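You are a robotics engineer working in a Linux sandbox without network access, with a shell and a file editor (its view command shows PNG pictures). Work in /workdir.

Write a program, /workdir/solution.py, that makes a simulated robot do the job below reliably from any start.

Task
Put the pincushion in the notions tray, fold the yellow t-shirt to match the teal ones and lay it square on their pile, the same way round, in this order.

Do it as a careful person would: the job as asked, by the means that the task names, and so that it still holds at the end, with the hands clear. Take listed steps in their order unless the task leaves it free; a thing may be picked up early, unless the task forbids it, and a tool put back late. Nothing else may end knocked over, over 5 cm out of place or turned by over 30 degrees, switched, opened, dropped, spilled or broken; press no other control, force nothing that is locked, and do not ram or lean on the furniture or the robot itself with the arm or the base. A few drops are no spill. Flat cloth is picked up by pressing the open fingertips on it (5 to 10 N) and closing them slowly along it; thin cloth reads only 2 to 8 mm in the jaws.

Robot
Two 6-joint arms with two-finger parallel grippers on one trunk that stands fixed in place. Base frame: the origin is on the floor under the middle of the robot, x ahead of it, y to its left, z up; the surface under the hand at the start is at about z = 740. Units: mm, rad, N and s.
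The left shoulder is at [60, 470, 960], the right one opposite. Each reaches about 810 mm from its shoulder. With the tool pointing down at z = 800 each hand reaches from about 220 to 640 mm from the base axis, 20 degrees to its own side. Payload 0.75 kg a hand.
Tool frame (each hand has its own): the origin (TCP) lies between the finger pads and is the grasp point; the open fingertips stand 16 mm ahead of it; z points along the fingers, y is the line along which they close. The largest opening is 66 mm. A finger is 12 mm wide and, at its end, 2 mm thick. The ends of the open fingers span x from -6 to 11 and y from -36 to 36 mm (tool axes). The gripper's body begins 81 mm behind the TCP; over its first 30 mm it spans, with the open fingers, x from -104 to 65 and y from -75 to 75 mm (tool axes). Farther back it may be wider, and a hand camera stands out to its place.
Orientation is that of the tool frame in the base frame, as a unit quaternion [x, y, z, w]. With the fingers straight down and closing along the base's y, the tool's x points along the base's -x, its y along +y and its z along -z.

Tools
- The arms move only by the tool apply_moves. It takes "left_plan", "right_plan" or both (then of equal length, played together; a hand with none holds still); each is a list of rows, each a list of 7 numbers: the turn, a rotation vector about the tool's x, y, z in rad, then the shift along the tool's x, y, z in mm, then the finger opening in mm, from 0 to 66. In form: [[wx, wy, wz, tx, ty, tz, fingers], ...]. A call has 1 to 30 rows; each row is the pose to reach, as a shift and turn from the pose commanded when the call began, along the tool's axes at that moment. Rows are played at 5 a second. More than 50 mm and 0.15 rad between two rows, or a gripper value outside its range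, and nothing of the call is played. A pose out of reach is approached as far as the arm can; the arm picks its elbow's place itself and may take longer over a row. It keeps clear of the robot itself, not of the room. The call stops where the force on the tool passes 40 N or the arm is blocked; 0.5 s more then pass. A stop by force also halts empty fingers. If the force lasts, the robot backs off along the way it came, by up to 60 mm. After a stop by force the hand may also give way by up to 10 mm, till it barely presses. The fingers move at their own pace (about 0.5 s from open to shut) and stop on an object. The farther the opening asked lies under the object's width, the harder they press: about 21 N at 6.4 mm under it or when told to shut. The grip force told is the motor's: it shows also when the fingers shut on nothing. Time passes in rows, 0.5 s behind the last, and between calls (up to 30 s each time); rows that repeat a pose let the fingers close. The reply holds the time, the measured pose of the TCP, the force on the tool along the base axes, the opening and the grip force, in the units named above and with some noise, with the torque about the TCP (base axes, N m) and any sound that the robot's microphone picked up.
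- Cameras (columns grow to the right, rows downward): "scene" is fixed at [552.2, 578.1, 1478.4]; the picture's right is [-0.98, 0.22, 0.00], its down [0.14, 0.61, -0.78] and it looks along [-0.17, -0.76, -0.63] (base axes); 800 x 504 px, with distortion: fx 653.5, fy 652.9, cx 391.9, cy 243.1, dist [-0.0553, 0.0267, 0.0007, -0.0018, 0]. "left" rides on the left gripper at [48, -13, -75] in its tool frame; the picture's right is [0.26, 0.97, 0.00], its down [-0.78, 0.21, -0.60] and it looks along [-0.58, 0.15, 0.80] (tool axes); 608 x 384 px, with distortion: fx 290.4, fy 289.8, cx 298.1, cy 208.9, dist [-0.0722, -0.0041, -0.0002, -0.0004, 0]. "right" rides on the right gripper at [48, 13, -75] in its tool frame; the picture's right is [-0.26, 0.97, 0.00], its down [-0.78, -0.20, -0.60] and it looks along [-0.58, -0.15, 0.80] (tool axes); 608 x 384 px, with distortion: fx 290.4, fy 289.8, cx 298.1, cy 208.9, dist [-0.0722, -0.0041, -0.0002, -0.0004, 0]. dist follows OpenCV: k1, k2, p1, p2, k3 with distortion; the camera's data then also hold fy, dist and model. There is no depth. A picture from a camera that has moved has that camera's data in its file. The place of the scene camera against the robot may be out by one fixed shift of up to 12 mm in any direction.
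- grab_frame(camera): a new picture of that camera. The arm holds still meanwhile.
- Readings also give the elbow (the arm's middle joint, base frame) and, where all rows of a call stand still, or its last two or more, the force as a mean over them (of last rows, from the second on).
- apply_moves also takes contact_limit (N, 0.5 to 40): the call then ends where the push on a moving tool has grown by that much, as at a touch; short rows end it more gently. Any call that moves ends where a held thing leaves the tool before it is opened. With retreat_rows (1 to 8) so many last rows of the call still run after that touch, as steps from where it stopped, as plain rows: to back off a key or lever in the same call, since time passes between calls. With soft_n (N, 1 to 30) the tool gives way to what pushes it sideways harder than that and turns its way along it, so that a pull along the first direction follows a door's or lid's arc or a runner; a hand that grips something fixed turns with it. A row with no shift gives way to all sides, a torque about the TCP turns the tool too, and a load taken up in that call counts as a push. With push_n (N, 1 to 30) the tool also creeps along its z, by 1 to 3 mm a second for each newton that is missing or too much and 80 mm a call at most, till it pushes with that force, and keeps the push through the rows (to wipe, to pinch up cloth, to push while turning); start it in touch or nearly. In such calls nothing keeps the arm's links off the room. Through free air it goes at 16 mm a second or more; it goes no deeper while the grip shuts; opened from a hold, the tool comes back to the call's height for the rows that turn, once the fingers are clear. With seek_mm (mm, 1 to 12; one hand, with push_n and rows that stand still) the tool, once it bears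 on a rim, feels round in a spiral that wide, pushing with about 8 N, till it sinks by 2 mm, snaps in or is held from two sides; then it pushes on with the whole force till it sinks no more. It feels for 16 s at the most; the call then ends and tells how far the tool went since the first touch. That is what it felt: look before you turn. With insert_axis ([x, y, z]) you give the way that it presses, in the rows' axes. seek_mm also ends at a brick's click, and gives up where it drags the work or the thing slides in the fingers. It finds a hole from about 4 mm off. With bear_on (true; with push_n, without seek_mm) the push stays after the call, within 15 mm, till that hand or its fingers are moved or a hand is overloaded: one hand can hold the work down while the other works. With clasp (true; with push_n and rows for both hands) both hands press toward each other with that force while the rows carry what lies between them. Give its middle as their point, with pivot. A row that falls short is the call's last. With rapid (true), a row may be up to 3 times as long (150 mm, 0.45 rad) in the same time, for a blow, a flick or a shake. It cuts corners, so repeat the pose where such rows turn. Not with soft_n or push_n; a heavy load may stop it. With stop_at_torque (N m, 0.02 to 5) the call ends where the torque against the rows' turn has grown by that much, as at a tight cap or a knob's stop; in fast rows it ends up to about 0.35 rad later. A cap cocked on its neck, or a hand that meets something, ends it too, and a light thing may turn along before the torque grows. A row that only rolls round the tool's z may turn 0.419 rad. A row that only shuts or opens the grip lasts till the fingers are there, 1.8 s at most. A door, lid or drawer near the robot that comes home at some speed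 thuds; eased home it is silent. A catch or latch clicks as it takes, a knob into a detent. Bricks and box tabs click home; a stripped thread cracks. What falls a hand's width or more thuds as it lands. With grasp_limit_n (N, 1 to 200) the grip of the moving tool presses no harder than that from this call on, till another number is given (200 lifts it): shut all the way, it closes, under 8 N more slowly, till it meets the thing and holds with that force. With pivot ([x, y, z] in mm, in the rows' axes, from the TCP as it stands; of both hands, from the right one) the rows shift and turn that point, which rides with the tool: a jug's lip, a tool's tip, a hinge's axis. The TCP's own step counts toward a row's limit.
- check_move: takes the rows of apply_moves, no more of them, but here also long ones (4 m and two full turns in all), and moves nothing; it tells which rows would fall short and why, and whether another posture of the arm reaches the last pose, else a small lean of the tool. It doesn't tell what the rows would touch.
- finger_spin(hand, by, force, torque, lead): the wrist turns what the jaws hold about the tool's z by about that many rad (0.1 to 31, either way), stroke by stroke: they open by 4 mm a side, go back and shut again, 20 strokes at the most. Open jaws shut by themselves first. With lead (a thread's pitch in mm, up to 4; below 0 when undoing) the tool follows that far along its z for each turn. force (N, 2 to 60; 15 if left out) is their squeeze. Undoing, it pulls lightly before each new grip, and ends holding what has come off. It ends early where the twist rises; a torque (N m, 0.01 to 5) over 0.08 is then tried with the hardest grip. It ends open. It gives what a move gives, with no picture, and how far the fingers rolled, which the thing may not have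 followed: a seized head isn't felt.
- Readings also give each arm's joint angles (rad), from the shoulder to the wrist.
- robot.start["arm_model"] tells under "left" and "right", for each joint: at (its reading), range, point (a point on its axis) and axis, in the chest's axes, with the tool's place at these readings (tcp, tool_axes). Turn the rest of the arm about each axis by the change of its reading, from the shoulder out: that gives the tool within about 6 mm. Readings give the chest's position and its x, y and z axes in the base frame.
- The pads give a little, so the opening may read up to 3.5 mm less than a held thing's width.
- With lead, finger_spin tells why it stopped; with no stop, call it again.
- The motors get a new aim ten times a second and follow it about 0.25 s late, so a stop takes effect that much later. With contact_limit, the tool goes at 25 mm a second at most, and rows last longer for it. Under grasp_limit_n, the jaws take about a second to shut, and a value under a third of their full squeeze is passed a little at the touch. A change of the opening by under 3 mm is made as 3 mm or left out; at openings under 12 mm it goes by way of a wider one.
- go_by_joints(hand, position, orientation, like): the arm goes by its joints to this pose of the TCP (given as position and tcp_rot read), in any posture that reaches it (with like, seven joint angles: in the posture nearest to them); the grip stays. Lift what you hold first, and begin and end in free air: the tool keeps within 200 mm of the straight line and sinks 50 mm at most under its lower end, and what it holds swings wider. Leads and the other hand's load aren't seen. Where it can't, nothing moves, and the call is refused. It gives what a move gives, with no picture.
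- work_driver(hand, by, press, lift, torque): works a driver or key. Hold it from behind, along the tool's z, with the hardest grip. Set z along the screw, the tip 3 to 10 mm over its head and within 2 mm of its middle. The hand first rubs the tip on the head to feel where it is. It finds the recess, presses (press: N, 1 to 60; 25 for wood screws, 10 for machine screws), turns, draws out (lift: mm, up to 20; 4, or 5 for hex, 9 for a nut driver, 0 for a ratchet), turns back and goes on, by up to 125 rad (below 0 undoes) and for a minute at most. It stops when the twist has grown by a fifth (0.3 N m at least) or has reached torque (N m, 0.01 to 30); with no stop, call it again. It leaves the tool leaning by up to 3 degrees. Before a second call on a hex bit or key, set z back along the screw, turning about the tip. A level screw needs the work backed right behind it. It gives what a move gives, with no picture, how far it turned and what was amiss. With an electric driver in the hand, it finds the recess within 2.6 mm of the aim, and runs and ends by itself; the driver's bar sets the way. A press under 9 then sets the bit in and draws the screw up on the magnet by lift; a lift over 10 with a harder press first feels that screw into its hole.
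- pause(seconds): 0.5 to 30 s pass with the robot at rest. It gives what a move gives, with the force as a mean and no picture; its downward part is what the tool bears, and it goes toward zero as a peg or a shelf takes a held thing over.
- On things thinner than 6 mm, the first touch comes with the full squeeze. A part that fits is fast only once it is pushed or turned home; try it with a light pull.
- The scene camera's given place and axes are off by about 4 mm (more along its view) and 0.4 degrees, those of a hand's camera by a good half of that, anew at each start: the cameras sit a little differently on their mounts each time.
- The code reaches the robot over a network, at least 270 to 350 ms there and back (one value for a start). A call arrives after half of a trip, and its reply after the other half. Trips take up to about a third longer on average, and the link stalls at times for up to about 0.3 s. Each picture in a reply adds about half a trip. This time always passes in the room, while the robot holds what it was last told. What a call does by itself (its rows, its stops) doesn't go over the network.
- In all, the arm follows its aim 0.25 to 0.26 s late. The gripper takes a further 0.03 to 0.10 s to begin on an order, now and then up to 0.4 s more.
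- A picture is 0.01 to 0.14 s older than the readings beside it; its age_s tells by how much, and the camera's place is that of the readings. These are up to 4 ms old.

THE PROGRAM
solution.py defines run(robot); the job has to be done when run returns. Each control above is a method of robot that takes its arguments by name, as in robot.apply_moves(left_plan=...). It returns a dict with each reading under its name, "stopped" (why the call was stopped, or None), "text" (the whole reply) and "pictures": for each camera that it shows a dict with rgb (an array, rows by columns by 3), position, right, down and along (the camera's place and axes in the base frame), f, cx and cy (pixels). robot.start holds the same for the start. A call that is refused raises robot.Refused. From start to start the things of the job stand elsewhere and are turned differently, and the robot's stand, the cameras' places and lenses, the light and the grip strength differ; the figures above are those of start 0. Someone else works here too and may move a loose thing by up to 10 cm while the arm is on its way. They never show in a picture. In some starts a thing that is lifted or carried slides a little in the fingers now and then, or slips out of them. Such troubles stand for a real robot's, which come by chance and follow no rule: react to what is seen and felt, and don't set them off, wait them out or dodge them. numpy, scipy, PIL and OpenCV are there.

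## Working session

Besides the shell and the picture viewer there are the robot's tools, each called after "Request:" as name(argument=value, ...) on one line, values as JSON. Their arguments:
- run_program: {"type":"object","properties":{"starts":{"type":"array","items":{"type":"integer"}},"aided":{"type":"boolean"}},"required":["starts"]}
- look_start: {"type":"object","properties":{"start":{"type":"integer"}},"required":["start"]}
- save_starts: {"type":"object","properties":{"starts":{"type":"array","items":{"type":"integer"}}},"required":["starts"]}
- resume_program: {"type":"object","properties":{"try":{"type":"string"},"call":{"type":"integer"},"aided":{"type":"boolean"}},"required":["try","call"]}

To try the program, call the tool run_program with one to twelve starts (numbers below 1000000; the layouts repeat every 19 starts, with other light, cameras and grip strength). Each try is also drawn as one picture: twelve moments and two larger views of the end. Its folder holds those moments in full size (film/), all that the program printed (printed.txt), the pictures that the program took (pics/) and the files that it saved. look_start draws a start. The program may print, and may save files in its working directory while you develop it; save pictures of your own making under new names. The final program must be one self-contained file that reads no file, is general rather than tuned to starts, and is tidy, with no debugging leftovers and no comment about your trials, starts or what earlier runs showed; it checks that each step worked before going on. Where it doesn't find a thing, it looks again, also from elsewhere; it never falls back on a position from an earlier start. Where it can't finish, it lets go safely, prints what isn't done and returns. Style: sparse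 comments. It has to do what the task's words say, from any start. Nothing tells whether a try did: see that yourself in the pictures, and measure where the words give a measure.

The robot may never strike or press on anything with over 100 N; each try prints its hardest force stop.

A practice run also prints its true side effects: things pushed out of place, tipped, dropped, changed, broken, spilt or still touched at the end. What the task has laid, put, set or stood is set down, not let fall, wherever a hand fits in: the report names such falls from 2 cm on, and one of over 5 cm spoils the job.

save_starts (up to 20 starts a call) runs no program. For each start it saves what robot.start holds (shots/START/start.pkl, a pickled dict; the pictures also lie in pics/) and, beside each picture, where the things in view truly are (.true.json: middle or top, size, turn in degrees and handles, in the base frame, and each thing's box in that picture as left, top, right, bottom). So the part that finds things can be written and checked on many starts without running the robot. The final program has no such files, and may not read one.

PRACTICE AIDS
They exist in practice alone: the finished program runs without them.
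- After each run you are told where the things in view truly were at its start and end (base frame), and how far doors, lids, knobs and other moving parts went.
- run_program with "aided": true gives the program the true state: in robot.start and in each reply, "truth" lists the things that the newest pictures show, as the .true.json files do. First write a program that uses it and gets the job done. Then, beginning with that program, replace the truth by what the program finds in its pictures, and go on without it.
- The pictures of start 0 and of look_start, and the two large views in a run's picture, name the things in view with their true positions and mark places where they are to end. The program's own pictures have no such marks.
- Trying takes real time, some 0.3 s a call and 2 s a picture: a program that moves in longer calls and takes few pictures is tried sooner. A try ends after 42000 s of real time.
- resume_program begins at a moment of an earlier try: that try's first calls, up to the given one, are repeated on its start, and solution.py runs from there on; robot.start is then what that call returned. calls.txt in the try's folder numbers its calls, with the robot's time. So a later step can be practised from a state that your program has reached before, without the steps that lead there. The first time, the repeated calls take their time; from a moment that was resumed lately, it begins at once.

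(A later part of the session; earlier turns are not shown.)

```bash
cd /workdir; cat src/f_job.py | head -520
```

```text
# ---------------------------------------------------------------- the job

# Fingertip place, yaw and lean toward that yaw, for pictures of the table's borders.
SURVEY = {
    "left": [((290, 190, 1065), 0, -20), ((440, 150, 985), 10, 20), ((360, 170, 1095), -70, 5),
             ((330, 60, 950), -115, -15), ((290, -10, 965), -40, 0)],
    "right": [((320, -400, 1095), 30, -15), ((460, -330, 1135), -30, 15), ((300, -410, 985), -40, -20),
              ((330, -400, 1015), 80, -25), ((310, -120, 1055), 110, -20), ((410, -60, 965), 70, 25)],
}
OVERLOOK = {"left": way((329, 178, 1137), -3, (-18, -11), OPEN), "right": way((345, -142, 1150), -19, (-19, 21), OPEN)}
ASIDE = {hand: way((260, 260 * SIGN[hand], 1100), -30 * SIGN[hand], None, OPEN) for hand in HANDS}
CLEAR = 135.0
LAYS, FOLDS = 28, 4

# Each side's fold line, from the middle, at the shoulder and at the hem. The side that is
# tucked first slackens at the shoulder when the shirt is lifted, so it is folded closer there.
FOLD_LINE = {"right": (68.0, 88.0), "left": (85.0, 76.0)}
SHOULDER_GRIP, TOP_HALF = -55.0, 198.0
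FOLD_GRIP, FOLD_LEAN = 54.0, {"left": 30.0, "right": -18.0}
# Steps inward from a fold line, and heights.
SIDE_PATH = {"right": [(40, 90), (125, 180), (146, 148), (55, 55), (10, 18), (-22, 11)],
             "left": [(40, 80), (120, 158), (135, 135), (55, 55), (12, 18), (-18, 11)]}
# Places along the pile, heights and mm a row.
PILE_PATH = [(120, 260, 30), (120, 260, 30), (120, 255, 30), (105, 222, 20), (15, 150, 20), (-55, 85, 20), (-85, 58, 12)]


def other(hand):
    return HANDS[hand == "left"]


class Job:
    def __init__(self, robot):
        self.rig = Rig(robot)
        self.sides = self.top = self.tray = self.pile = None
        self.grip_height, self.misses = 0.0, 0

    # ------------------------------------------------------------ looking

    def survey(self):
        """Calibrate the arms on the table's borders, and find the tray and the pile."""
        rig, views = self.rig, []
        rig.move({hand: [ASIDE[hand]] for hand in HANDS})
        for hand in HANDS:
            rig.settle(hand)
        for swing in (0, 15, -15):
            for hand in HANDS:
                for tip, yaw, lean in SURVEY[hand]:
                    rig.move({hand: [way(tip, yaw + swing * SIGN[hand], lean * toward(yaw))]})
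                    views.append(rig.view(hand))
                rig.move({hand: [ASIDE[hand]]})
            views += self.overlook()
            fit = calibrate(views)
            if fit is not None and fit[2] > 500:
                break
        else:
            raise Failed("the table's borders were not found")
        rig.error, self.sides = fit[:2]
        near, far, right, left = self.sides
        rig.shelf = np.array([near + 270, left])
        self.top = ((GRID > [near + 3, right + 8]) & (GRID < [far - 8, left - 2])).all(axis=-1)
        self.tray = self.search("the notions tray", find_tray, views)
        self.pile = self.search("the teal pile", find_pile, views)

    def rise(self, hand, height):
        aim = self.rig.aim[hand]
        return way((*aim[:2], max(aim[2], TABLE + height)), lean=aim[4:6])

    def withdraw(self, *hands):
        self.rig.move({hand: [self.rise(hand, CLEAR), ASIDE[hand]] for hand in hands})

    def overlook(self):
        self.rig.move({hand: [self.rise(hand, 70), OVERLOOK[hand]] for hand in HANDS})
        for hand in HANDS:
            self.rig.settle(hand)
        return [self.rig.view(hand) for hand in HANDS]

    def look_at(self, hand, xy, height, yaw=None):
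        """A picture with the place in the clear part of the view, just ahead of the fingers."""
        yaw = heading(outward(hand, xy)) if yaw is None else yaw
        lean = -12 * toward(yaw)
        for back in np.arange(0.0, 200.0, 10.0):
            tip = at(xy - (0.3 * height + back) * toward(yaw), height)
            tip[0] = max(tip[0], 230.0)
            found = least_lean(hand, tip, yaw, lean, outward(hand, tip))
            if found is not None and norm(found - lean) < 12 + back / 5:
                break
        self.rig.move({hand: [self.rise(hand, CLEAR), way(tip, yaw, lean, OPEN)]})
        self.rig.settle(hand)
        return self.rig.view(hand)

    def search(self, name, find, views, among=True):
        """Find a thing in the views or, failing that, in closer ones of the whole table."""
        found = find(views, self.top & among)
        if found is None:
            near, far, right, left = self.sides
            views = []
            self.withdraw(*HANDS)
            for hand, places in (("left", [left - 180]), ("right", [left - 480, right + 220])):
                views += [self.look_at(hand, np.array([x, y]), 320) for y in places for x in (near + 170, far - 220)]
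                self.withdraw(hand)
            found = find(views, self.top & among)
        if found is None:
            raise Failed(f"{name} was not found")
        return found

    def see_shirt(self):
        return self.search("the yellow t-shirt", find_shirt, self.overlook(), ~self.tray.mask(5))

    def see_pile(self):
        self.withdraw("left")
        for height, yaws in ((300, (0, 50)), (330, (-20, 25)), (360, (10, 70))):
            views = [self.look_at("right", self.pile.centre, height, yaw) for yaw in yaws]
            self.pile = self.search("the teal pile", find_pile, views)
            if pile_sized(self.pile, 12):
                break
        return self.pile

    def see_stack(self):
        """The outline of the shirt on the pile, whatever the height of its parts; None if it isn't there."""
        self.withdraw("left")
        views = [self.look_at("right", self.pile.point(along, across), 330, yaw)
                 for along, across, yaw in ((20, 110, -20), (70, 40, 20), (0, -20, 60))]
        hull = np.any([footprint(views, is_yellow, height)[0] for height in range(28, 77, 8)], axis=0)
        parts = blobs(grow(grow(hull & self.top & self.pile.mask(150) & ~self.tray.mask(), -4), 2))
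        return Shirt(parts[0], views) if parts else None

    # ------------------------------------------------------------ pincushion

    def cushion_lean(self, hand, xy):
        out = outward(hand, xy)
        return least_lean(hand, at(xy, 4), heading(out), np.zeros(2), out)

    def take_cushion(self, hand, xy, floor):
        rig = self.rig
        for _ in range(4):
            lean, yaw = self.cushion_lean(hand, xy), heading(outward(hand, xy))
            if lean is None:
                return False
            along = tool(yaw, lean)[:, 2]
            grip = at(xy, floor + CUSHION_HEIGHT / 2) + 11 * along
            over = grip - 75 * along
            rig.move({hand: [self.rise(hand, CLEAR), way(at(over, CLEAR), yaw, lean, OPEN), way(over, yaw, lean)]})
            seen = find_cushion([rig.view(hand)], self.top, floor)
            if seen is None:
                return False
            shift, xy = seen - xy, seen
            if norm(shift) < 12:
                break
        else:
            return False
        grip[:2] += shift
        stop = rig.move({hand: [way(grip - 40 * along, yaw, lean, step=20), way(grip, yaw, lean, step=8), way(opening=30)]})
        self.grip_height = rig.tip(hand)[2] - TABLE - floor
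        if not stop and 38 < rig.opening(hand) < 60 and self.grip_height < 0.7 * CUSHION_HEIGHT:
            return True
        rig.move({hand: [way(opening=OPEN), self.rise(hand, CLEAR)]})
        return False

    def set_cushion(self, hand, xy, floor):
        """Carry the pincushion there, and open only once it is down."""
        rig, out = self.rig, outward(hand, xy)
        goal = at(xy, floor + self.grip_height - 1)
        lean = least_lean(hand, goal, heading(out), min(norm(rig.aim[hand][4:6]), 20) * out, out)
        if lean is None:
            raise Failed("the pincushion's place is out of reach")
        goal += 11 * tool(heading(out), lean)[:, 2] * [1, 1, 0]
        for _ in range(3):
            over = [self.rise(hand, CLEAR), way(at(goal, CLEAR), heading(out), lean), way(goal + 35 * UP, lean=lean)]
            if not rig.move({hand: over}):
                off = np.clip(rig.tip(hand) - rig.aim[hand][:3], -8, 8)
                rig.move({hand: [way(goal - off, lean=lean, step=7)]})
            if rig.opening(hand) < 38:
                return
            if norm(rig.tip(hand) - goal) < 18:
                self.release([hand], 64)
                return
        raise Failed("the pincushion could not be set down")

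    def relay_spot(self, views):
        """A free place that both hands reach."""
        taken = footprint(views, is_yellow, 10)[0] | self.pile.mask() | self.tray.mask()
        free = grow(self.top, -35) & ~grow(taken & self.top, 62) & (GRID[..., 0] > 285)
        strain = np.maximum(norm(GRID - SHOULDER["right"][:2]), norm(GRID - SHOULDER["left"][:2]) - 20)
        return GRID[free][np.argmin(strain[free])]

    def see_tray(self):
        self.withdraw("left")
        views = [self.look_at("right", self.tray.centre, 230)]
        self.tray = self.search("the notions tray", find_tray, views)
        return views

    def put_cushion_away(self):
        for _ in range(8):
            views = self.see_tray()
            spot, xy = free_spot(views, self.tray), find_cushion(views, self.tray.mask(30), TRAY_FLOOR)
            if xy is not None and lookup(self.tray.mask(-22), xy) > 0.5:
                return
            views = self.overlook()
            xy = self.search("the pincushion", find_cushion, views)
            hand, floor = "right", TRAY_FLOOR
            lean, relay = self.cushion_lean(hand, xy), self.relay_spot(views)
            if lean is None or norm(lean) > 32 and norm(relay - xy) > 25:
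                hand, spot, floor = "left", relay, 0.0
            self.withdraw(other(hand))
            if self.take_cushion(hand, xy, self.floor(xy)):
                self.set_cushion(hand, spot, floor)
        raise Failed("the pincushion is not in the tray")

    # ------------------------------------------------------------ handling cloth

    def floor(self, xy):
        """The height of what stands under a place."""
        return PILE_TOP if self.pile and lookup(self.pile.mask(), xy[:2]) > 0.5 else 0.0

    def free_right(self, x_from, x_to):
        """The right bound of the free table between two distances from the robot."""
        taken = (self.pile.mask(6) | self.tray.mask()) & (GRID[..., 0] > x_from) & (GRID[..., 0] < x_to)
        return GRID[taken][:, 1].max(initial=self.sides[2])

    def hold_point(self, shirt, corner):
        """A place near the corner where the fingertips meet cloth and no edge; deeper in after a miss."""
        room = grow(self.top, -8) & ~self.tray.mask(32) & ~self.pile.mask(32) | self.pile.mask(-25)
        places = GRID[room & (shirt.depth > 6)]
        if not len(places):
            raise Failed("the t-shirt has no place to take hold of")
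        return places[np.argmin(norm(places - shirt.inset(corner, 11 + 5 * min(self.misses, 4))))]

    def grip(self, hand, xy, yaw=None, opening=30.0):
        """A pose with both fingertips on the cloth, turned from yaw only as far as reach demands; else None."""
        tip, away = at(xy, self.floor(xy)), heading(outward(hand, xy))
        yaw = away if yaw is None else yaw
        for share in np.linspace(0, 1, 9):
            facing = yaw + share * wrap(away - yaw)
            lean = least_lean(hand, tip, facing, np.zeros(2), toward(facing))
            if lean is not None and norm(lean) < 24 + 24 * share:
                return way(tip, facing, lean, opening)
        return None

    def holding(self, hand):
        return self.rig.aim[hand][6] < 1 and 0.8 < self.rig.opening(hand) < 25

    def pinch(self, grips, clear=60.0):
        """Press the open fingertips down and shut them along the cloth. Lets go unless all hold."""
        def pose(hand, height, step, gap=1.0):
            grip = grips[hand]
            tilt = abs(tool(grip[3], grip[4:6])[2, 1]) * gap * grip[6] / 2
            shift = np.append(0.5 * min(height, 0) * outward(hand, grip), height + tilt)
            return way(grip[:3] + shift, grip[3], grip[4:6], gap * grip[6], step)

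        if any(grip is None for grip in grips.values()):
            return False
        press = 10 + 3 * (self.misses % 4)
        over = {hand: [self.rise(hand, clear), pose(hand, clear, 45), pose(hand, 22, 20)] for hand in grips}
        shut = {hand: [pose(hand, -press, 5)] + [pose(hand, 0.4 * k - press, 5, gap)
                                                 for k, gap in enumerate((1, 0.8, 0.6, 0.4, 0, 0, 0))]
                for hand in grips}
        held = not self.rig.move(over) and not self.rig.move(shut) and all(map(self.holding, grips))
        self.misses = 0 if held else self.misses + 1
        if not held:
            self.release(grips)
        return held

    def release(self, hands, opening=34.0):
        aims = self.rig.aim
        self.rig.move({hand: [way(aims[hand][:3] + lift * UP, lean=aims[hand][4:6], opening=opening, step=20)
                              for lift in (1, 2, 4, 50)] for hand in hands})

    def carry(self, ways):
        """Move pinched cloth. If that fails, what is still held is laid on the free table."""
        rig = self.rig
        if not rig.move(ways) and all(map(self.holding, ways)):
            return True
        hands = [hand for hand in ways if self.holding(hand)]
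        if len(hands) < len(ways):
            self.release([hand for hand in ways if hand not in hands])
            self.withdraw(*(hand for hand in ways if hand not in hands))
        if hands:
            middle = np.mean([rig.aim[hand][:2] for hand in hands], axis=0)
            shift = np.clip(middle, [320, 30], [480, 110]) - middle
            spots = {hand: rig.aim[hand][:2] + shift for hand in hands}
            rig.move({hand: [self.rise(hand, CLEAR), way((*spots[hand], max(rig.aim[hand][2], TABLE + CLEAR))),
                             way(at(spots[hand], 25 + self.floor(spots[hand])))] for hand in hands})
            self.release(hands)
        return False

    # ------------------------------------------------------------ spreading the shirt

    def string_out(self, shirt, margin=50.0):
        """Hang the shirt from one point and lay it across the table in a line."""
        tip = shirt.ends()[self.misses % 2] if self.misses > 1 else shirt.tip()
        for point in (self.hold_point(shirt, tip), self.hold_point(shirt, GRID[shirt.mask].mean(axis=0))):
            hand = next((hand for hand in HANDS if self.grip(hand, point) is not None), None)
            if hand:
                break
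        else:
            raise Failed("the t-shirt is out of reach")
        self.withdraw(other(hand))
        if self.pinch({hand: self.grip(hand, point)}, CLEAR):
            x = max(self.sides[0] + 130, 370)
            right, left = max(self.free_right(0, x + 120) + margin, -190), min(self.sides[3] - 50, 290)
            start, end = (left, right) if hand == "left" else (right + 40, 190)
            if self.carry({hand: [self.rise(hand, 160), way(at((x + 20, start), 530)), way(at((x, end), 28))]}):
                self.release([hand])

    def pair_grips(self, shirt, corners, hem):
        """Grips for both hands at two corners, each for the hand that is nearer; else None."""
        points = min(permutations([self.hold_point(shirt, corner) for corner in corners]),
                     key=lambda pair: max(norm(point - SHOULDER[hand][:2]) for hand, point in zip(HANDS, pair)))
        grips = {hand: self.grip(hand, point, -15 * SIGN[hand] if hem else None) for hand, point in zip(HANDS, points)}
        apart = points[0] - points[1]
        return grips if norm(apart) > 150 and apart[1] > -70 and all(g is not None for g in grips.values()) else None

    def shake_out(self, grips, hem):
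        """Hang the pinched shirt taut and lay it down, from the hem toward the robot, else away from it.

        Returns where it was let go, or None."""
        apart = norm(grips["left"][:2] - grips["right"][:2])
        gap = min(apart + 45, HEM_WIDTH - 12) if hem else min(apart + 20, 430)
        start, end, high, touch = (700, max(self.sides[0] + 20, 262), 400, 400) if hem else (290, 590, 380, 325)
        x, y = (grips["left"][0] + grips["right"][0]) / 2, np.clip(self.free_right(430, 640) + 215, 30, 50)

        def pose(hand, x, width, height):
            return way(at((x, y + SIGN[hand] * width / 2), height), -20 * SIGN[hand])

        lift = {hand: [self.rise(hand, 40), pose(hand, x, min(apart, gap) - 20, 200),
                       pose(hand, (x + start) / 2, gap, high + 20), pose(hand, start, gap, high)] for hand in HANDS}
        lay = {hand: [pose(hand, start, gap, touch), pose(hand, end + 0.06 * (start - end), gap - 3, 28),
                      pose(hand, end, gap - 8, 13)] for hand in HANDS}
        if not self.carry(lift) or not self.carry(lay):
            return None
        held = [self.rig.tip(hand)[:2] for hand in HANDS]
        self.release(HANDS)
        return held

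    @staticmethod
    def next_lay(shirt, frame, lays, held):
        """The kind of lay that brings the shirt on, and the two corners to hold for it (None: start afresh)."""
        last = lays[-1] if lays else None
        hem = shirt.outermost(frame, -1, 1) if frame else shirt.hem(bool(held))
        if last == "side":
            return "hem", hem or shirt.outermost(Box((0, 0), toward(90)), -1, 1)
        if frame and frame.axis[0] > 0.8 and shirt.full_length(frame) and not shirt.face_up(frame):
            # Face down: a lay by its left side turns it over.
            return "side", (hem[0], shirt.outermost(frame, 1, 1)[0])
        if hem and last == "hem" and max(hem[0][0], hem[1][0]) < 340:
            return "sleeves", shirt.outermost(Box((0, 0), toward(0)), 0.3, 1)
        if hem:
            return "hem", hem
        ends = held and shirt.trailing_pair(held, min if lays[-3:] == ["ends"] * 3 else max) or shirt.ends()
        return "ends", ends if norm(ends[0] - ends[1]) > 270 and lays[-5:] != ["ends"] * 5 else None

    def spread(self):
        """Lay the shirt flat, face up, with its collar away from the robot. Returns it and its frame."""
        lays, held, bearable = [], None, 1.0
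        for _ in range(LAYS):
            shirt = self.see_shirt()
            frame = shirt.flat()
            front = frame and shirt.full_length(frame) and shirt.face_up(frame) and shirt.centred(frame)
            if front and lays[-1:] == ["hem"]:
                if shirt.roughness(front) < bearable:
                    return shirt, front
                bearable = min(bearable + 0.2, 1.8)
            kind, corners = self.next_lay(shirt, frame, lays, held)
            grips = corners is not None and len(lays) < 12 and self.misses < 3 and self.pair_grips(shirt, corners, kind == "hem")
            if not grips:
                self.string_out(shirt)
                lays, held = [], None
            elif self.pinch(grips, 80):
                held = self.shake_out(grips, kind == "hem")
                lays.append(kind if held else "lost")
        raise Failed("the t-shirt could not be spread out")

    # ------------------------------------------------------------ folding

    def tuck_side(self, shirt, frame, side):
        """Lift the shirt along a fold line, so that the side hangs, and lay it down onto that side."""
        sign, yaw, (upper, lower) = SIGN[side], heading(frame.axis), FOLD_LINE[side]
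        hem = max(shirt.extent(frame)[0, 0] + 22, (283 - frame.point(0, sign * lower)[0]) / frame.axis[0])
        places = {side: (SHOULDER_GRIP, upper), other(side): (hem, lower)}
        yaws = {side: yaw, other(side): yaw - 18 * sign}
        grips = {hand: self.grip(hand, frame.point(u, sign * v), yaws[hand], 28) for hand, (u, v) in places.items()}

        def pose(hand, inward, height):
            u, v = places[hand]
            if hand != side:
                inward, height = max(0.88 * inward, -8), 0.88 * height + 1.5
            return way(at(frame.point(u + (3 if hand == side else -3), sign * (v - inward)), height), step=30)

        if not any(self.pinch(grips) for _ in range(3)):
            return False
        if not self.carry({hand: [self.rise(hand, 12)] + [pose(hand, *step) for step in SIDE_PATH[side]] for hand in HANDS}):
            return False
        self.release(HANDS, 30)
        return True

    def fold_sides(self, shirt, frame):
        """Tuck both sides under. Returns the strip and its frame, or None if it hasn't come out even."""
        if not self.tuck_side(shirt, frame, "right"):
            return None
        shirt = self.see_shirt()
        frame, miss = shirt.fit(NECKLINE + flank("left"), frame)
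        frame = shirt.centred(frame, [1])
        if miss > 12 or not frame or not shirt.tucked(frame, [0]) or not self.tuck_side(shirt, frame, "left"):
            return None
        shirt = self.see_shirt()
        frame = shirt.centred(frame)
        if frame and shirt.tucked(frame, [0, 1]) and shirt.full_length(frame) and abs(heading(frame.axis)) < 12:
            return shirt, frame
        return None

    # ------------------------------------------------------------ onto the pile

    def beside(self, shirt):
        """A place right of the shirt that the pile gets to along an arc, and where both hands reach over it."""
        (x, y), yaw = self.pile.centre, heading(self.pile.axis)
        cloth = GRID[shirt.mask & (GRID[..., 0] < 520)][:, 1].min()
        run = max(cloth - 110 - y, 1.0)
        tray = GRID[self.tray.mask() & (GRID[..., 1] > cloth - 240)][:, 0].min(initial=1000)
        wanted = min(max(365, self.sides[0] + 125), tray - 120)
        turned = np.clip(2 * np.degrees(np.arctan2(x - wanted, run)) - yaw, -2, 10)
        turned = np.clip(turned, yaw - run / 9, yaw + run / 9)
        x -= run * np.tan(np.radians(yaw + turned) / 2)
        x += np.clip(wanted - x, -0.1 * run, 0.1 * run)
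        return Box((x, y + run - abs(turned)), toward(turned), PILE_LENGTH, PILE_WIDTH)

    def slide_pile(self, goal):
        """Push the pile by its side, with both fingertips, along an arc to the goal."""
        rig, start, yaw = self.rig, self.pile, heading(self.pile.axis)
        swing = wrap(heading(goal.axis) - yaw)
        chord = Box(start.centre, toward(yaw + swing / 2))
        ahead, across = chord.local(goal.centre)
        sign, slant = np.sign(across), np.clip(ahead / abs(across), -0.3, 0.3)

        def place(share):
            bulge = across * np.radians(swing) * share * (1 - share) / 2
            return Box(chord.point(share * ahead + bulge, share * across), toward(yaw + share * swing), PILE_LENGTH, PILE_WIDTH)

        def pose(share, gap, height, step):
            box = place(share)
            point = box.point(-slant * PILE_WIDTH / 2 - 4, -sign * (PILE_WIDTH / 2 + gap))
            return way(at(point, height), heading(box.axis) + 90 * sign, 14 * min(sign, 0) * left_of(box.axis), OPEN, step)

        gap = 20 if sign > 0 else 40
        self.withdraw("left")
        stop = rig.move({"right": [self.rise("right", CLEAR), pose(0, gap, CLEAR, 45), pose(0, gap, 7, 25)]})
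        if not stop and rig.tip("right")[2] < TABLE + 15:
            rig.move({"right": [pose(0, 6, 7, 8)] + [pose(share, 6, 7, 15) for share in (0.25, 0.5, 0.75, 1, 1)]})
            share = np.clip((chord.local(rig.tip("right")[:2])[1] + sign * (PILE_WIDTH / 2 + 6)) / across, 0, 1)
            self.pile = place(share)
            rig.move({"right": [pose(share, gap, 9, 12)]})
        rig.move({"right": [self.rise("right", CLEAR)]})

    def fetch_pile(self, shirt):
        """Bring the pile beside the shirt: where it stands, only one hand reaches over it."""
        for _ in range(3):
            goal = self.beside(shirt)
            if goal.centre[1] - self.pile.centre[1] < 20:
                return
            self.slide_pile(goal)
            self.see_pile()
        raise Failed("the pile could not be brought within reach")

    def return_pile(self, home):
        """Slide the pile back to where it stood. Under the folded shirt, it is told by the shirt's outline."""
        for _ in range(3):
            if abs(home.local(self.pile.centre)[1]) < 20:
                break
            self.slide_pile(home)
            stack = self.see_stack()
            if not stack or not (stack.mask & self.pile.mask()).any():
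                self.see_pile()
            elif pile_sized(box := Box.around(stack.mask, near=self.pile.axis), 45):
                self.pile = box
        if norm(self.pile.centre - home.centre) > 45 or abs(wrap(heading(self.pile.axis) - heading(home.axis))) > 25:
            raise Failed("the pile is not back in its place")

    def at_fold(self, hand, frame, along, height, step=30.0, opening=None):
        """A hand beside the frame's middle line, closing along it and leaning away from the other hand."""
        point = frame.point(along, SIGN[hand] * FOLD_GRIP)
        lean = -FOLD_LEAN[hand] * left_of(frame.axis) - [0.55 * max(275 - point[0], 0), 0]
        return way(at(point, height), heading(frame.axis) + 90 * SIGN[hand], lean, opening, step)

    def lay_on_pile(self, shirt, frame):
        """Lift the strip across its middle, so that it hangs double, and lay it on the pile from the collar back."""
        along, pile = shirt.extent(frame)[1, 0] - TOP_HALF, Box(self.pile.point(2, 3), self.pile.axis)
        self.rig.move({"right": [self.rise("right", CLEAR), OVERLOOK["right"]]})
        if not any(self.pinch({hand: self.at_fold(hand, frame, along, 0, 45, 40) for hand in HANDS}) for _ in range(3)):
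            return False
        lift = [(frame, along + 30, 130), (frame, along + 60, 255)] + [(pile, *step) for step in PILE_PATH]
        if not self.carry({hand: [self.rise(hand, 12)] + [self.at_fold(hand, *step) for step in lift] for hand in HANDS}):
            return False
        self.release(HANDS, 40)
        return True

    def clear_pile(self):
        """Take the shirt off the pile and well away from it."""
        for _ in range(5):
            shirt = self.see_shirt()
            if not (shirt.mask & self.pile.mask(55)).any():
                return
            self.string_out(shirt, 130)
        raise Failed("the t-shirt could not be taken off the pile for another fold")

    def stack_shirt(self):
        """Fold the shirt onto the pile; if it doesn't come out neat, take it off and fold it anew."""
        for folds_left in reversed(range(FOLDS)):
            strip = self.fold_sides(*self.spread())
            if strip is None:
                continue
            home = self.see_pile()
            if abs(heading(home.axis)) > 50:
                raise Failed("the hands can't lay the t-shirt the way round that the pile lies")
            try:
                self.fetch_pile(strip[0])
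                stack = self.lay_on_pile(*strip) and self.see_stack()
                if stack and stack.untidiness(self.pile) < 1:
                    return
                if folds_left or not stack:
                    self.clear_pile()
                    self.see_pile()
```

```bash
cd /workdir; tail -n +520 src/f_job.py; cat src/z_run.py; cat src/d_map.py src/e_shirt.py
```

```text
                    self.see_pile()
            finally:
                self.let_go()
                self.return_pile(home)
        raise Failed("the t-shirt did not come out neat")

    def let_go(self):
        """Set down what is held, and take the hands away."""
        rig = self.rig
        aims = {hand: rig.aim[hand] for hand in HANDS if rig.opening(hand) > rig.aim[hand][6] + 0.8 and rig.aim[hand][6] < 34}
        if aims:
            rig.move({hand: [way(at(aim, 10 + self.floor(aim)), lean=aim[4:6], step=15)] for hand, aim in aims.items()})
            self.release(aims, OPEN)
        self.withdraw(*HANDS)


def run(robot):
    job = Job(robot)
    to_do = ["the pincushion is not in the tray", "the yellow t-shirt is not folded neatly on the pile in its place"]
    try:
        job.survey()
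        job.put_cushion_away()
        to_do.pop(0)
        job.stack_shirt()
        print("Done: the pincushion is in the tray, and the yellow t-shirt is folded on the pile.")
    except (Failed, robot.Refused) as reason:
        print(f"Not done: {'; '.join(to_do)} ({reason}).")
    try:
        job.let_go()
    except (Failed, robot.Refused) as reason:
        print(f"The hands could not be taken away ({reason}).")
# ---------------------------------------------------------------- maps of the table

CELL = 2.0
ORIGIN = np.array([100.0, -820.0])
GRID = ORIGIN + CELL * np.stack(np.meshgrid(np.arange(440), np.arange(640)), axis=-1)


def is_yellow(r, g, b):
    return (b < 0.66 * g) & (g > 0.55 * r) & (g < 1.05 * r) & (r > 0.15)


def is_red(r, g, b):
    return (g < 0.62 * r) & (b > 0.66 * g) & (r > 0.15)


def is_teal(r, g, b):
    return (g > 1.11 * r) & (b > 1.06 * r) & (g > 0.12) & (r < 0.68)


def is_wood(r, g, b):
    return (b > 0.56 * g) & (b < 0.83 * g) & (g > 0.66 * r) & (g < 0.95 * r) & (r > 0.3)


def top_down(view, height, grid=GRID):
    """The view as a map at that height over the table, and where it shows anything."""
    points = np.concatenate([grid, np.full(grid.shape[:2] + (1,), TABLE + height)], axis=-1)
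    u, v = np.moveaxis(view.project(points).astype(np.float32), -1, 0)
    seen = cv2.remap(view.clear.astype(np.float32), u, v, cv2.INTER_LINEAR) > 0.99
    return cv2.remap(view.rgb, u, v, cv2.INTER_LINEAR), seen


def footprint(views, colour, height):
    """Where every view that sees a place shows the colour, and where any view sees."""
    agreed, known = np.ones(GRID.shape[:2], bool), np.zeros(GRID.shape[:2], bool)
    for view in views:
        rgb, seen = top_down(view, height)
        match = colour(*np.moveaxis(cv2.GaussianBlur(rgb, (0, 0), 0.6), -1, 0))
        seen &= match | ~grow(rgb.max(axis=2) < 0.28, 4)
        agreed &= match | ~seen
        known |= seen
    return agreed & known, known


def seam_map(views, colour, height):
    """Thin dark lines on cloth of that colour."""
    seams = np.zeros(GRID.shape[:2], np.float32)
    for view in views:
        rgb, seen = top_down(view, height)
        shade = np.log(rgb[..., 1] + 0.05)
        inside = grow(seen & colour(*np.moveaxis(rgb, -1, 0)), -6)
        ridge = cv2.GaussianBlur(shade, (0, 0), 3.0) - cv2.GaussianBlur(shade, (0, 0), 0.9)
        seams = np.maximum(seams, np.where(inside, ridge, 0))
    return seams


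def grow(mask, mm):
    size = 2 * int(round(abs(mm) / CELL)) + 1
    operation = cv2.dilate if mm > 0 else cv2.erode
    return operation(mask.astype(np.uint8), cv2.getStructuringElement(cv2.MORPH_ELLIPSE, (size, size))) > 0


def blobs(mask):
    """The mask's separate parts without their holes, largest first."""
    labels, count = ndimage.label(ndimage.binary_fill_holes(mask))
    sizes = np.bincount(labels.ravel())[1:]
    return [labels == k + 1 for k in np.argsort(-sizes)[:min(count, 6)]]


def area(mask):
    return mask.sum() * CELL ** 2


def depth_in(mask):
    return cv2.distanceTransform(mask.astype(np.uint8), cv2.DIST_L2, 5) * CELL


def lookup(image, points):
    index = (np.asarray(points, float) - ORIGIN) / CELL
    flat = ndimage.map_coordinates(image.astype(float, copy=False), index.reshape(-1, 2).T[::-1], order=1)
    return flat.reshape(index.shape[:-1])


def outline(mask):
    contours, _ = cv2.findContours(mask.astype(np.uint8), cv2.RETR_EXTERNAL, cv2.CHAIN_APPROX_NONE)
    return ORIGIN + CELL * max(contours, key=cv2.contourArea)[:, 0]


def filled(polygon):
    mask = np.zeros(GRID.shape[:2], np.uint8)
    return cv2.fillPoly(mask, [np.round((polygon - ORIGIN) / CELL).astype(np.int32)], 1) > 0


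class Box:
    """A rectangle on the table; its axis runs along its length."""

    def __init__(self, centre, axis, length=0.0, width=0.0):
        self.centre, self.axis, self.length, self.width = np.array(centre, float), axis, length, width

    @classmethod
    def around(cls, mask, near=None):
        centre, (a, b), angle = cv2.minAreaRect(GRID[mask].astype(np.float32))
        axis = toward(angle)
        if (b > a) if near is None else (abs(axis @ near) < 0.707):
            axis, a, b = left_of(axis), b, a
        return cls(centre, axis if near is None or axis @ near > 0 else -axis, a, b)

    def point(self, along, across=0.0):
        return self.centre + np.multiply.outer(along, self.axis) + np.multiply.outer(across, left_of(self.axis))

    def local(self, points):
        return (points - self.centre) @ np.array([self.axis, left_of(self.axis)]).T

    def mask(self, margin=0.0):
        return (np.abs(self.local(GRID)) < np.array([self.length, self.width]) / 2 + margin).all(axis=-1)


CUSHION_SIZE, CUSHION_HEIGHT = 53.0, 33.0
TRAY_FLOOR, TRAY_RIM = 5.0, 22.0
PILE_LENGTH, PILE_WIDTH, PILE_TOP = 199.0, 180.0, 40.0


def find_cushion(views, top, floor=0.0):
    red = footprint(views, is_red, floor + CUSHION_HEIGHT / 2)[0]
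    for part in blobs(grow(grow(red & top, 4), -4)):
        hull = filled(cv2.convexHull(GRID[part].astype(np.float32))[:, 0])
        box = Box.around(hull)
        if 0.65 * CUSHION_SIZE < box.width and box.length < 1.45 * CUSHION_SIZE and area(part) > 0.7 * area(hull):
            return GRID[hull].mean(axis=0)
    return None


def find_tray(views, top):
    wood = footprint(views, is_wood, TRAY_RIM - 4)[0]
    for part in blobs(grow(grow(grow(grow(wood & top, -2), 2), 6), -6)):
        box = Box.around(part)
        if 120 < box.length < 210 and 70 < box.width < 145:
            return box
    return None


def free_spot(views, tray):
    """The place in the tray farthest from its rim and from what lies in it."""
    wood, known = footprint(views, is_wood, TRAY_RIM - 4)
    room = depth_in(tray.mask(-4) & (grow(grow(wood, 6), -6) | ~known))
    return GRID[room > room.max() - 3].mean(axis=0) if room.max() > 10 else tray.centre


def pile_sized(box, tolerance):
    return max(abs(box.length - PILE_LENGTH), abs(box.width - PILE_WIDTH)) < tolerance


def find_pile(views, top):
    """The teal shirts, with the box's axis pointing to the collar."""
    parts = blobs(grow(grow(footprint(views, is_teal, PILE_TOP / 2 - 2)[0] & top, -4), 4))
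    if not parts or area(parts[0]) < 0.5 * PILE_LENGTH * PILE_WIDTH:
        return None
    seams, box = seam_map(views, is_teal, PILE_TOP), Box.around(parts[0])
    collar = max((box.axis, -box.axis), key=lambda end: (seams[Box(box.centre + 58 * end, end, 50, 80).mask()] ** 2).mean())
    return Box(box.centre, collar, box.length, box.width)


# ---------------------------------------------------------------- the shirt's shape

# Points on the flat shirt's outline, along and across it from the middle of its top edge.
NECKLINE = [(u, side * v) for u, v in ((0, 0), (3, 25), (7, 45), (-5, 65)) for side in (1, -1)]
SHOULDER_SEAM = [(-18, 85), (-32, 105)]
SIDE_SEAM = [(u, 140) for u in range(-200, -321, -20)]
HEM_WIDTH, SHIRT_LENGTH, NECK_DEPTH = 283.0, 372.0, 60.0


def flank(hand):
    return [(u, SIGN[hand] * v) for u, v in SHOULDER_SEAM + SIDE_SEAM]


class Shirt:
    """The yellow cloth as some views show it."""

    def __init__(self, mask, views):
        self.mask, self.views = mask, views
        self.rim = outline(mask)
        self.depth = (depth_in(mask) - depth_in(~mask)).astype(float)
        disc = cv2.getStructuringElement(cv2.MORPH_ELLIPSE, (25, 25)).astype(np.float32)
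        self.bluntness = lookup(cv2.filter2D(mask.astype(np.float32), -1, disc / disc.sum()), self.rim)

    def inset(self, point, depth):
        near = self.mask & (norm(GRID - point) < 40)
        return point + depth * unit(GRID[near].mean(axis=0) - point)

    def tip(self):
        """The point that sticks out farthest from the bulk."""
        bulk = grow(grow(self.mask, -44), 44)
        out = lookup(depth_in(~bulk), self.rim) if bulk.any() else norm(self.rim - self.rim.mean(axis=0))
        return self.rim[np.argmax(out + 0.1 * self.rim[:, 1])]

    def ends(self):
        apart = norm(self.rim[:, None] - self.rim)
        return self.rim[list(np.unravel_index(apart.argmax(), apart.shape))]

    def corners(self):
        bluntness = self.bluntness + 1e-7 * np.arange(len(self.rim))
        return self.rim[(bluntness == ndimage.minimum_filter1d(bluntness, 31, mode="wrap")) & (bluntness < 0.435)]

    def trailing_pair(self, held, pick=max):
        """After a lay: the corner that hung lowest, and the held point farthest from it (or nearest)."""
        line = Box(np.mean(held, axis=0), unit(held[1] - held[0]))
        behind = line.local(self.rim)[:, 1] * np.sign(line.local(GRID[self.mask])[:, 1].mean())
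        lowest = self.rim[np.argmax(behind - 200 * self.bluntness)]
        mate = pick(held, key=lambda point: norm(point - lowest))
        near = norm(self.rim - mate) < 60
        if not near.any():
            return None
        return lowest, self.rim[near][np.argmax(norm(self.rim[near] - lowest))]

    def hem(self, after_lay=False):
        """The corners of a stitched edge that may be the hem, else None. A lay may have left it bent."""
        seams, edges = seam_map(self.views, is_yellow, 3), []
        for a, b in permutations(self.corners(), 2):
            edge, length = Box((a + b) / 2, unit(b - a)), norm(b - a)
            shortest, roundest = (0.62, 38) if after_lay and edge.axis[1] < -0.97 else (0.78, 24)
            if not shortest * HEM_WIDTH < length < 1.06 * HEM_WIDTH:
                continue
            along = length * np.linspace(-0.42, 0.42, 30)
            bulge = lookup(self.depth, edge.point(along))
            uneven = np.abs(np.polyval(np.polyfit(along, bulge, 2), along) - bulge).max()
            behind = lookup(self.mask, edge.point(along[:, None], np.arange(25, 80, 10)))
            beside = lookup(self.mask, edge.point(np.array([[-1], [1]]) * (length / 2 + 45), np.arange(0, 50, 10)))
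            stitching = lookup(seams, edge.point(along[:, None], np.arange(7, 17, 2) - bulge[:, None])).max(axis=1)
            if (-24 < bulge.min() and bulge.max() < roundest and uneven < 9 and behind.mean() > 0.93
                    and beside.mean() < 0.15 and (np.percentile(stitching, [20, 50]) > [0.016, 0.027]).all()):
                edges.append((a, b))
        return max(edges, key=lambda edge: norm(edge[0] - edge[1]), default=None)

    def fit(self, points, frame):
        """The frame near the given one that brings the points onto the outline, and how far they miss it."""
        along, across = np.array(points, float).T

        def moved(x):
            return Box(frame.centre + x[:2], toward(heading(frame.axis) + x[2] / 3))

        fit = optimize.least_squares(lambda x: lookup(self.depth, moved(x).point(along, across)), np.zeros(3),
                                     loss="soft_l1", f_scale=5, x_scale=10, max_nfev=25)
        return moved(fit.x), np.sqrt((fit.fun ** 2).mean())

    def flat(self):
        """The frame at the collar if the shirt lies spread out, else None."""
        if area(self.mask) < 0.8 * HEM_WIDTH * SHIRT_LENGTH:
            return None
        middle, points = GRID[self.mask].mean(axis=0), NECKLINE + flank("left") + flank("right")
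        frame, miss = min((self.fit(points, Box(middle + 175 * toward(angle), toward(angle)))
                           for angle in range(0, 360, 30)), key=lambda found: found[1])
        body = lookup(self.mask, frame.point(np.arange(-325, -55, 10)[:, None], np.arange(-115, 116, 10)))
        return frame if miss < 9 and body.mean() > 0.985 else None

    def full_length(self, frame):
        return np.ptp(self.extent(frame)[:, 0]) > SHIRT_LENGTH - 8

    def roughness(self, frame):
        """The worst of the spread shirt's faults, each as a share of what a good fold bears."""
        left, right = frame.local(np.array(self.outermost(frame, -1, 1)))
        narrowest = np.diff(self.span(frame, np.arange(-340, -190, 20))).min()
        return max(self.wrinkles(frame) / 0.035, (HEM_WIDTH - narrowest) / 16, abs(left[0] - right[0]) / 14,
                   abs(heading(frame.axis)) / 6)

    def wrinkles(self, frame):
        """The contrast of the deepest creases in the spread shirt's body."""
        grid, depths = frame.point(np.arange(-335, -90, CELL)[:, None], np.arange(-115, 116, CELL)), []
        for view in self.views:
            rgb, seen = top_down(view, 3, grid)
            shade = np.log(rgb[..., 1] + 0.05)
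            ridge = cv2.GaussianBlur(shade, (0, 0), 7) - cv2.GaussianBlur(shade, (0, 0), 2)
            depths.append(ridge[grow(seen & is_yellow(*np.moveaxis(rgb, -1, 0)), -20)])
        return np.percentile(np.concatenate(depths), 99)

    def outermost(self, frame, along, across):
        """The two points of the outline that lie farthest along a direction and its mirror image."""
        rim = frame.local(self.rim)
        return tuple(self.rim[np.argmax(rim @ [along, side * across])] for side in (1, -1))

    def centred(self, frame, sides=(1, -1)):
        """The frame through the middles of the front's neck band and of the waist; None if no band shows."""
        band = self.neck_band(frame)
        if band is None:
            return None
        right, left = np.median(self.span(frame, np.arange(-300, -210, 20)), axis=0)
        across = np.mean([(left if side > 0 else right) - side * HEM_WIDTH / 2 for side in sides])
        axis = unit(band - frame.point(-260, across))
        return Box(band + NECK_DEPTH * axis, axis)

    def span(self, frame, along, reach=6.0):
        """The right and left bounds at places along the frame."""
        rim = frame.local(self.rim)
        cuts = [rim[np.abs(rim[:, 0] - u) < reach, 1] for u in along]
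        return np.array([(cut.min(), cut.max()) if len(cut) else (0, 0) for cut in cuts])

    def tucked(self, frame, sides):
        """Whether those long edges (0: right, 1: left) run where a folded shirt has them."""
        edges = np.abs(self.span(frame, np.arange(-340, -50, 20))[:, sides])
        return 58 < edges.min() and edges.max() < PILE_WIDTH / 2 + 14

    def untidiness(self, pile):
        """The worst of the folded shirt's faults on the pile, each as a share of what still looks neat."""
        bounds = self.extent(pile)
        band = self.neck_band(Box(pile.point(bounds[1, 0] - 8), pile.axis), PILE_TOP + 14)
        if band is None:
            return np.inf
        overhang = bounds * [[-1], [1]] - [PILE_LENGTH / 2, PILE_WIDTH / 2]
        gaps = 1 - area(self.mask) / np.ptp(bounds, axis=0).prod()
        return max(np.abs(overhang).max() / 22, np.abs(overhang.sum(axis=0)).max() / 22, gaps / 0.17,
                   abs(pile.local(band)[1] - bounds[:, 1].mean()) / 18)

    def extent(self, frame):
        """Rows of the least and the greatest local coordinates."""
        rim = frame.local(self.rim)
        return np.array([rim.min(axis=0), rim.max(axis=0)])

    def face_up(self, frame):
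        return self.neck_band(frame, contrast=0.035) is not None

    def neck_band(self, frame, height=5.0, contrast=0.022):
        """The lowest point of the front's U-shaped neck band; None where it doesn't show."""
        across = np.arange(-36, 37, 3)
        u, v = np.meshgrid(np.arange(-76, -40, 2), np.arange(-34, 35, 2))
        seams = seam_map(self.views, is_yellow, height)
        clarity = np.max([np.percentile(lookup(seams, frame.point(u[..., None] + across ** 2 / bend, v[..., None] + across)),
                                        25, axis=-1) for bend in (36, 44, 54, 66)], axis=0)
        best = clarity.argmax()
        return frame.point(u.flat[best], v.flat[best]) if clarity.max() > contrast else None


def find_shirt(views, top):
    parts = blobs(grow(grow(footprint(views, is_yellow, 5)[0] & top, -2), 2))
    return Shirt(parts[0], views) if parts and area(parts[0]) > 8000 else None
```

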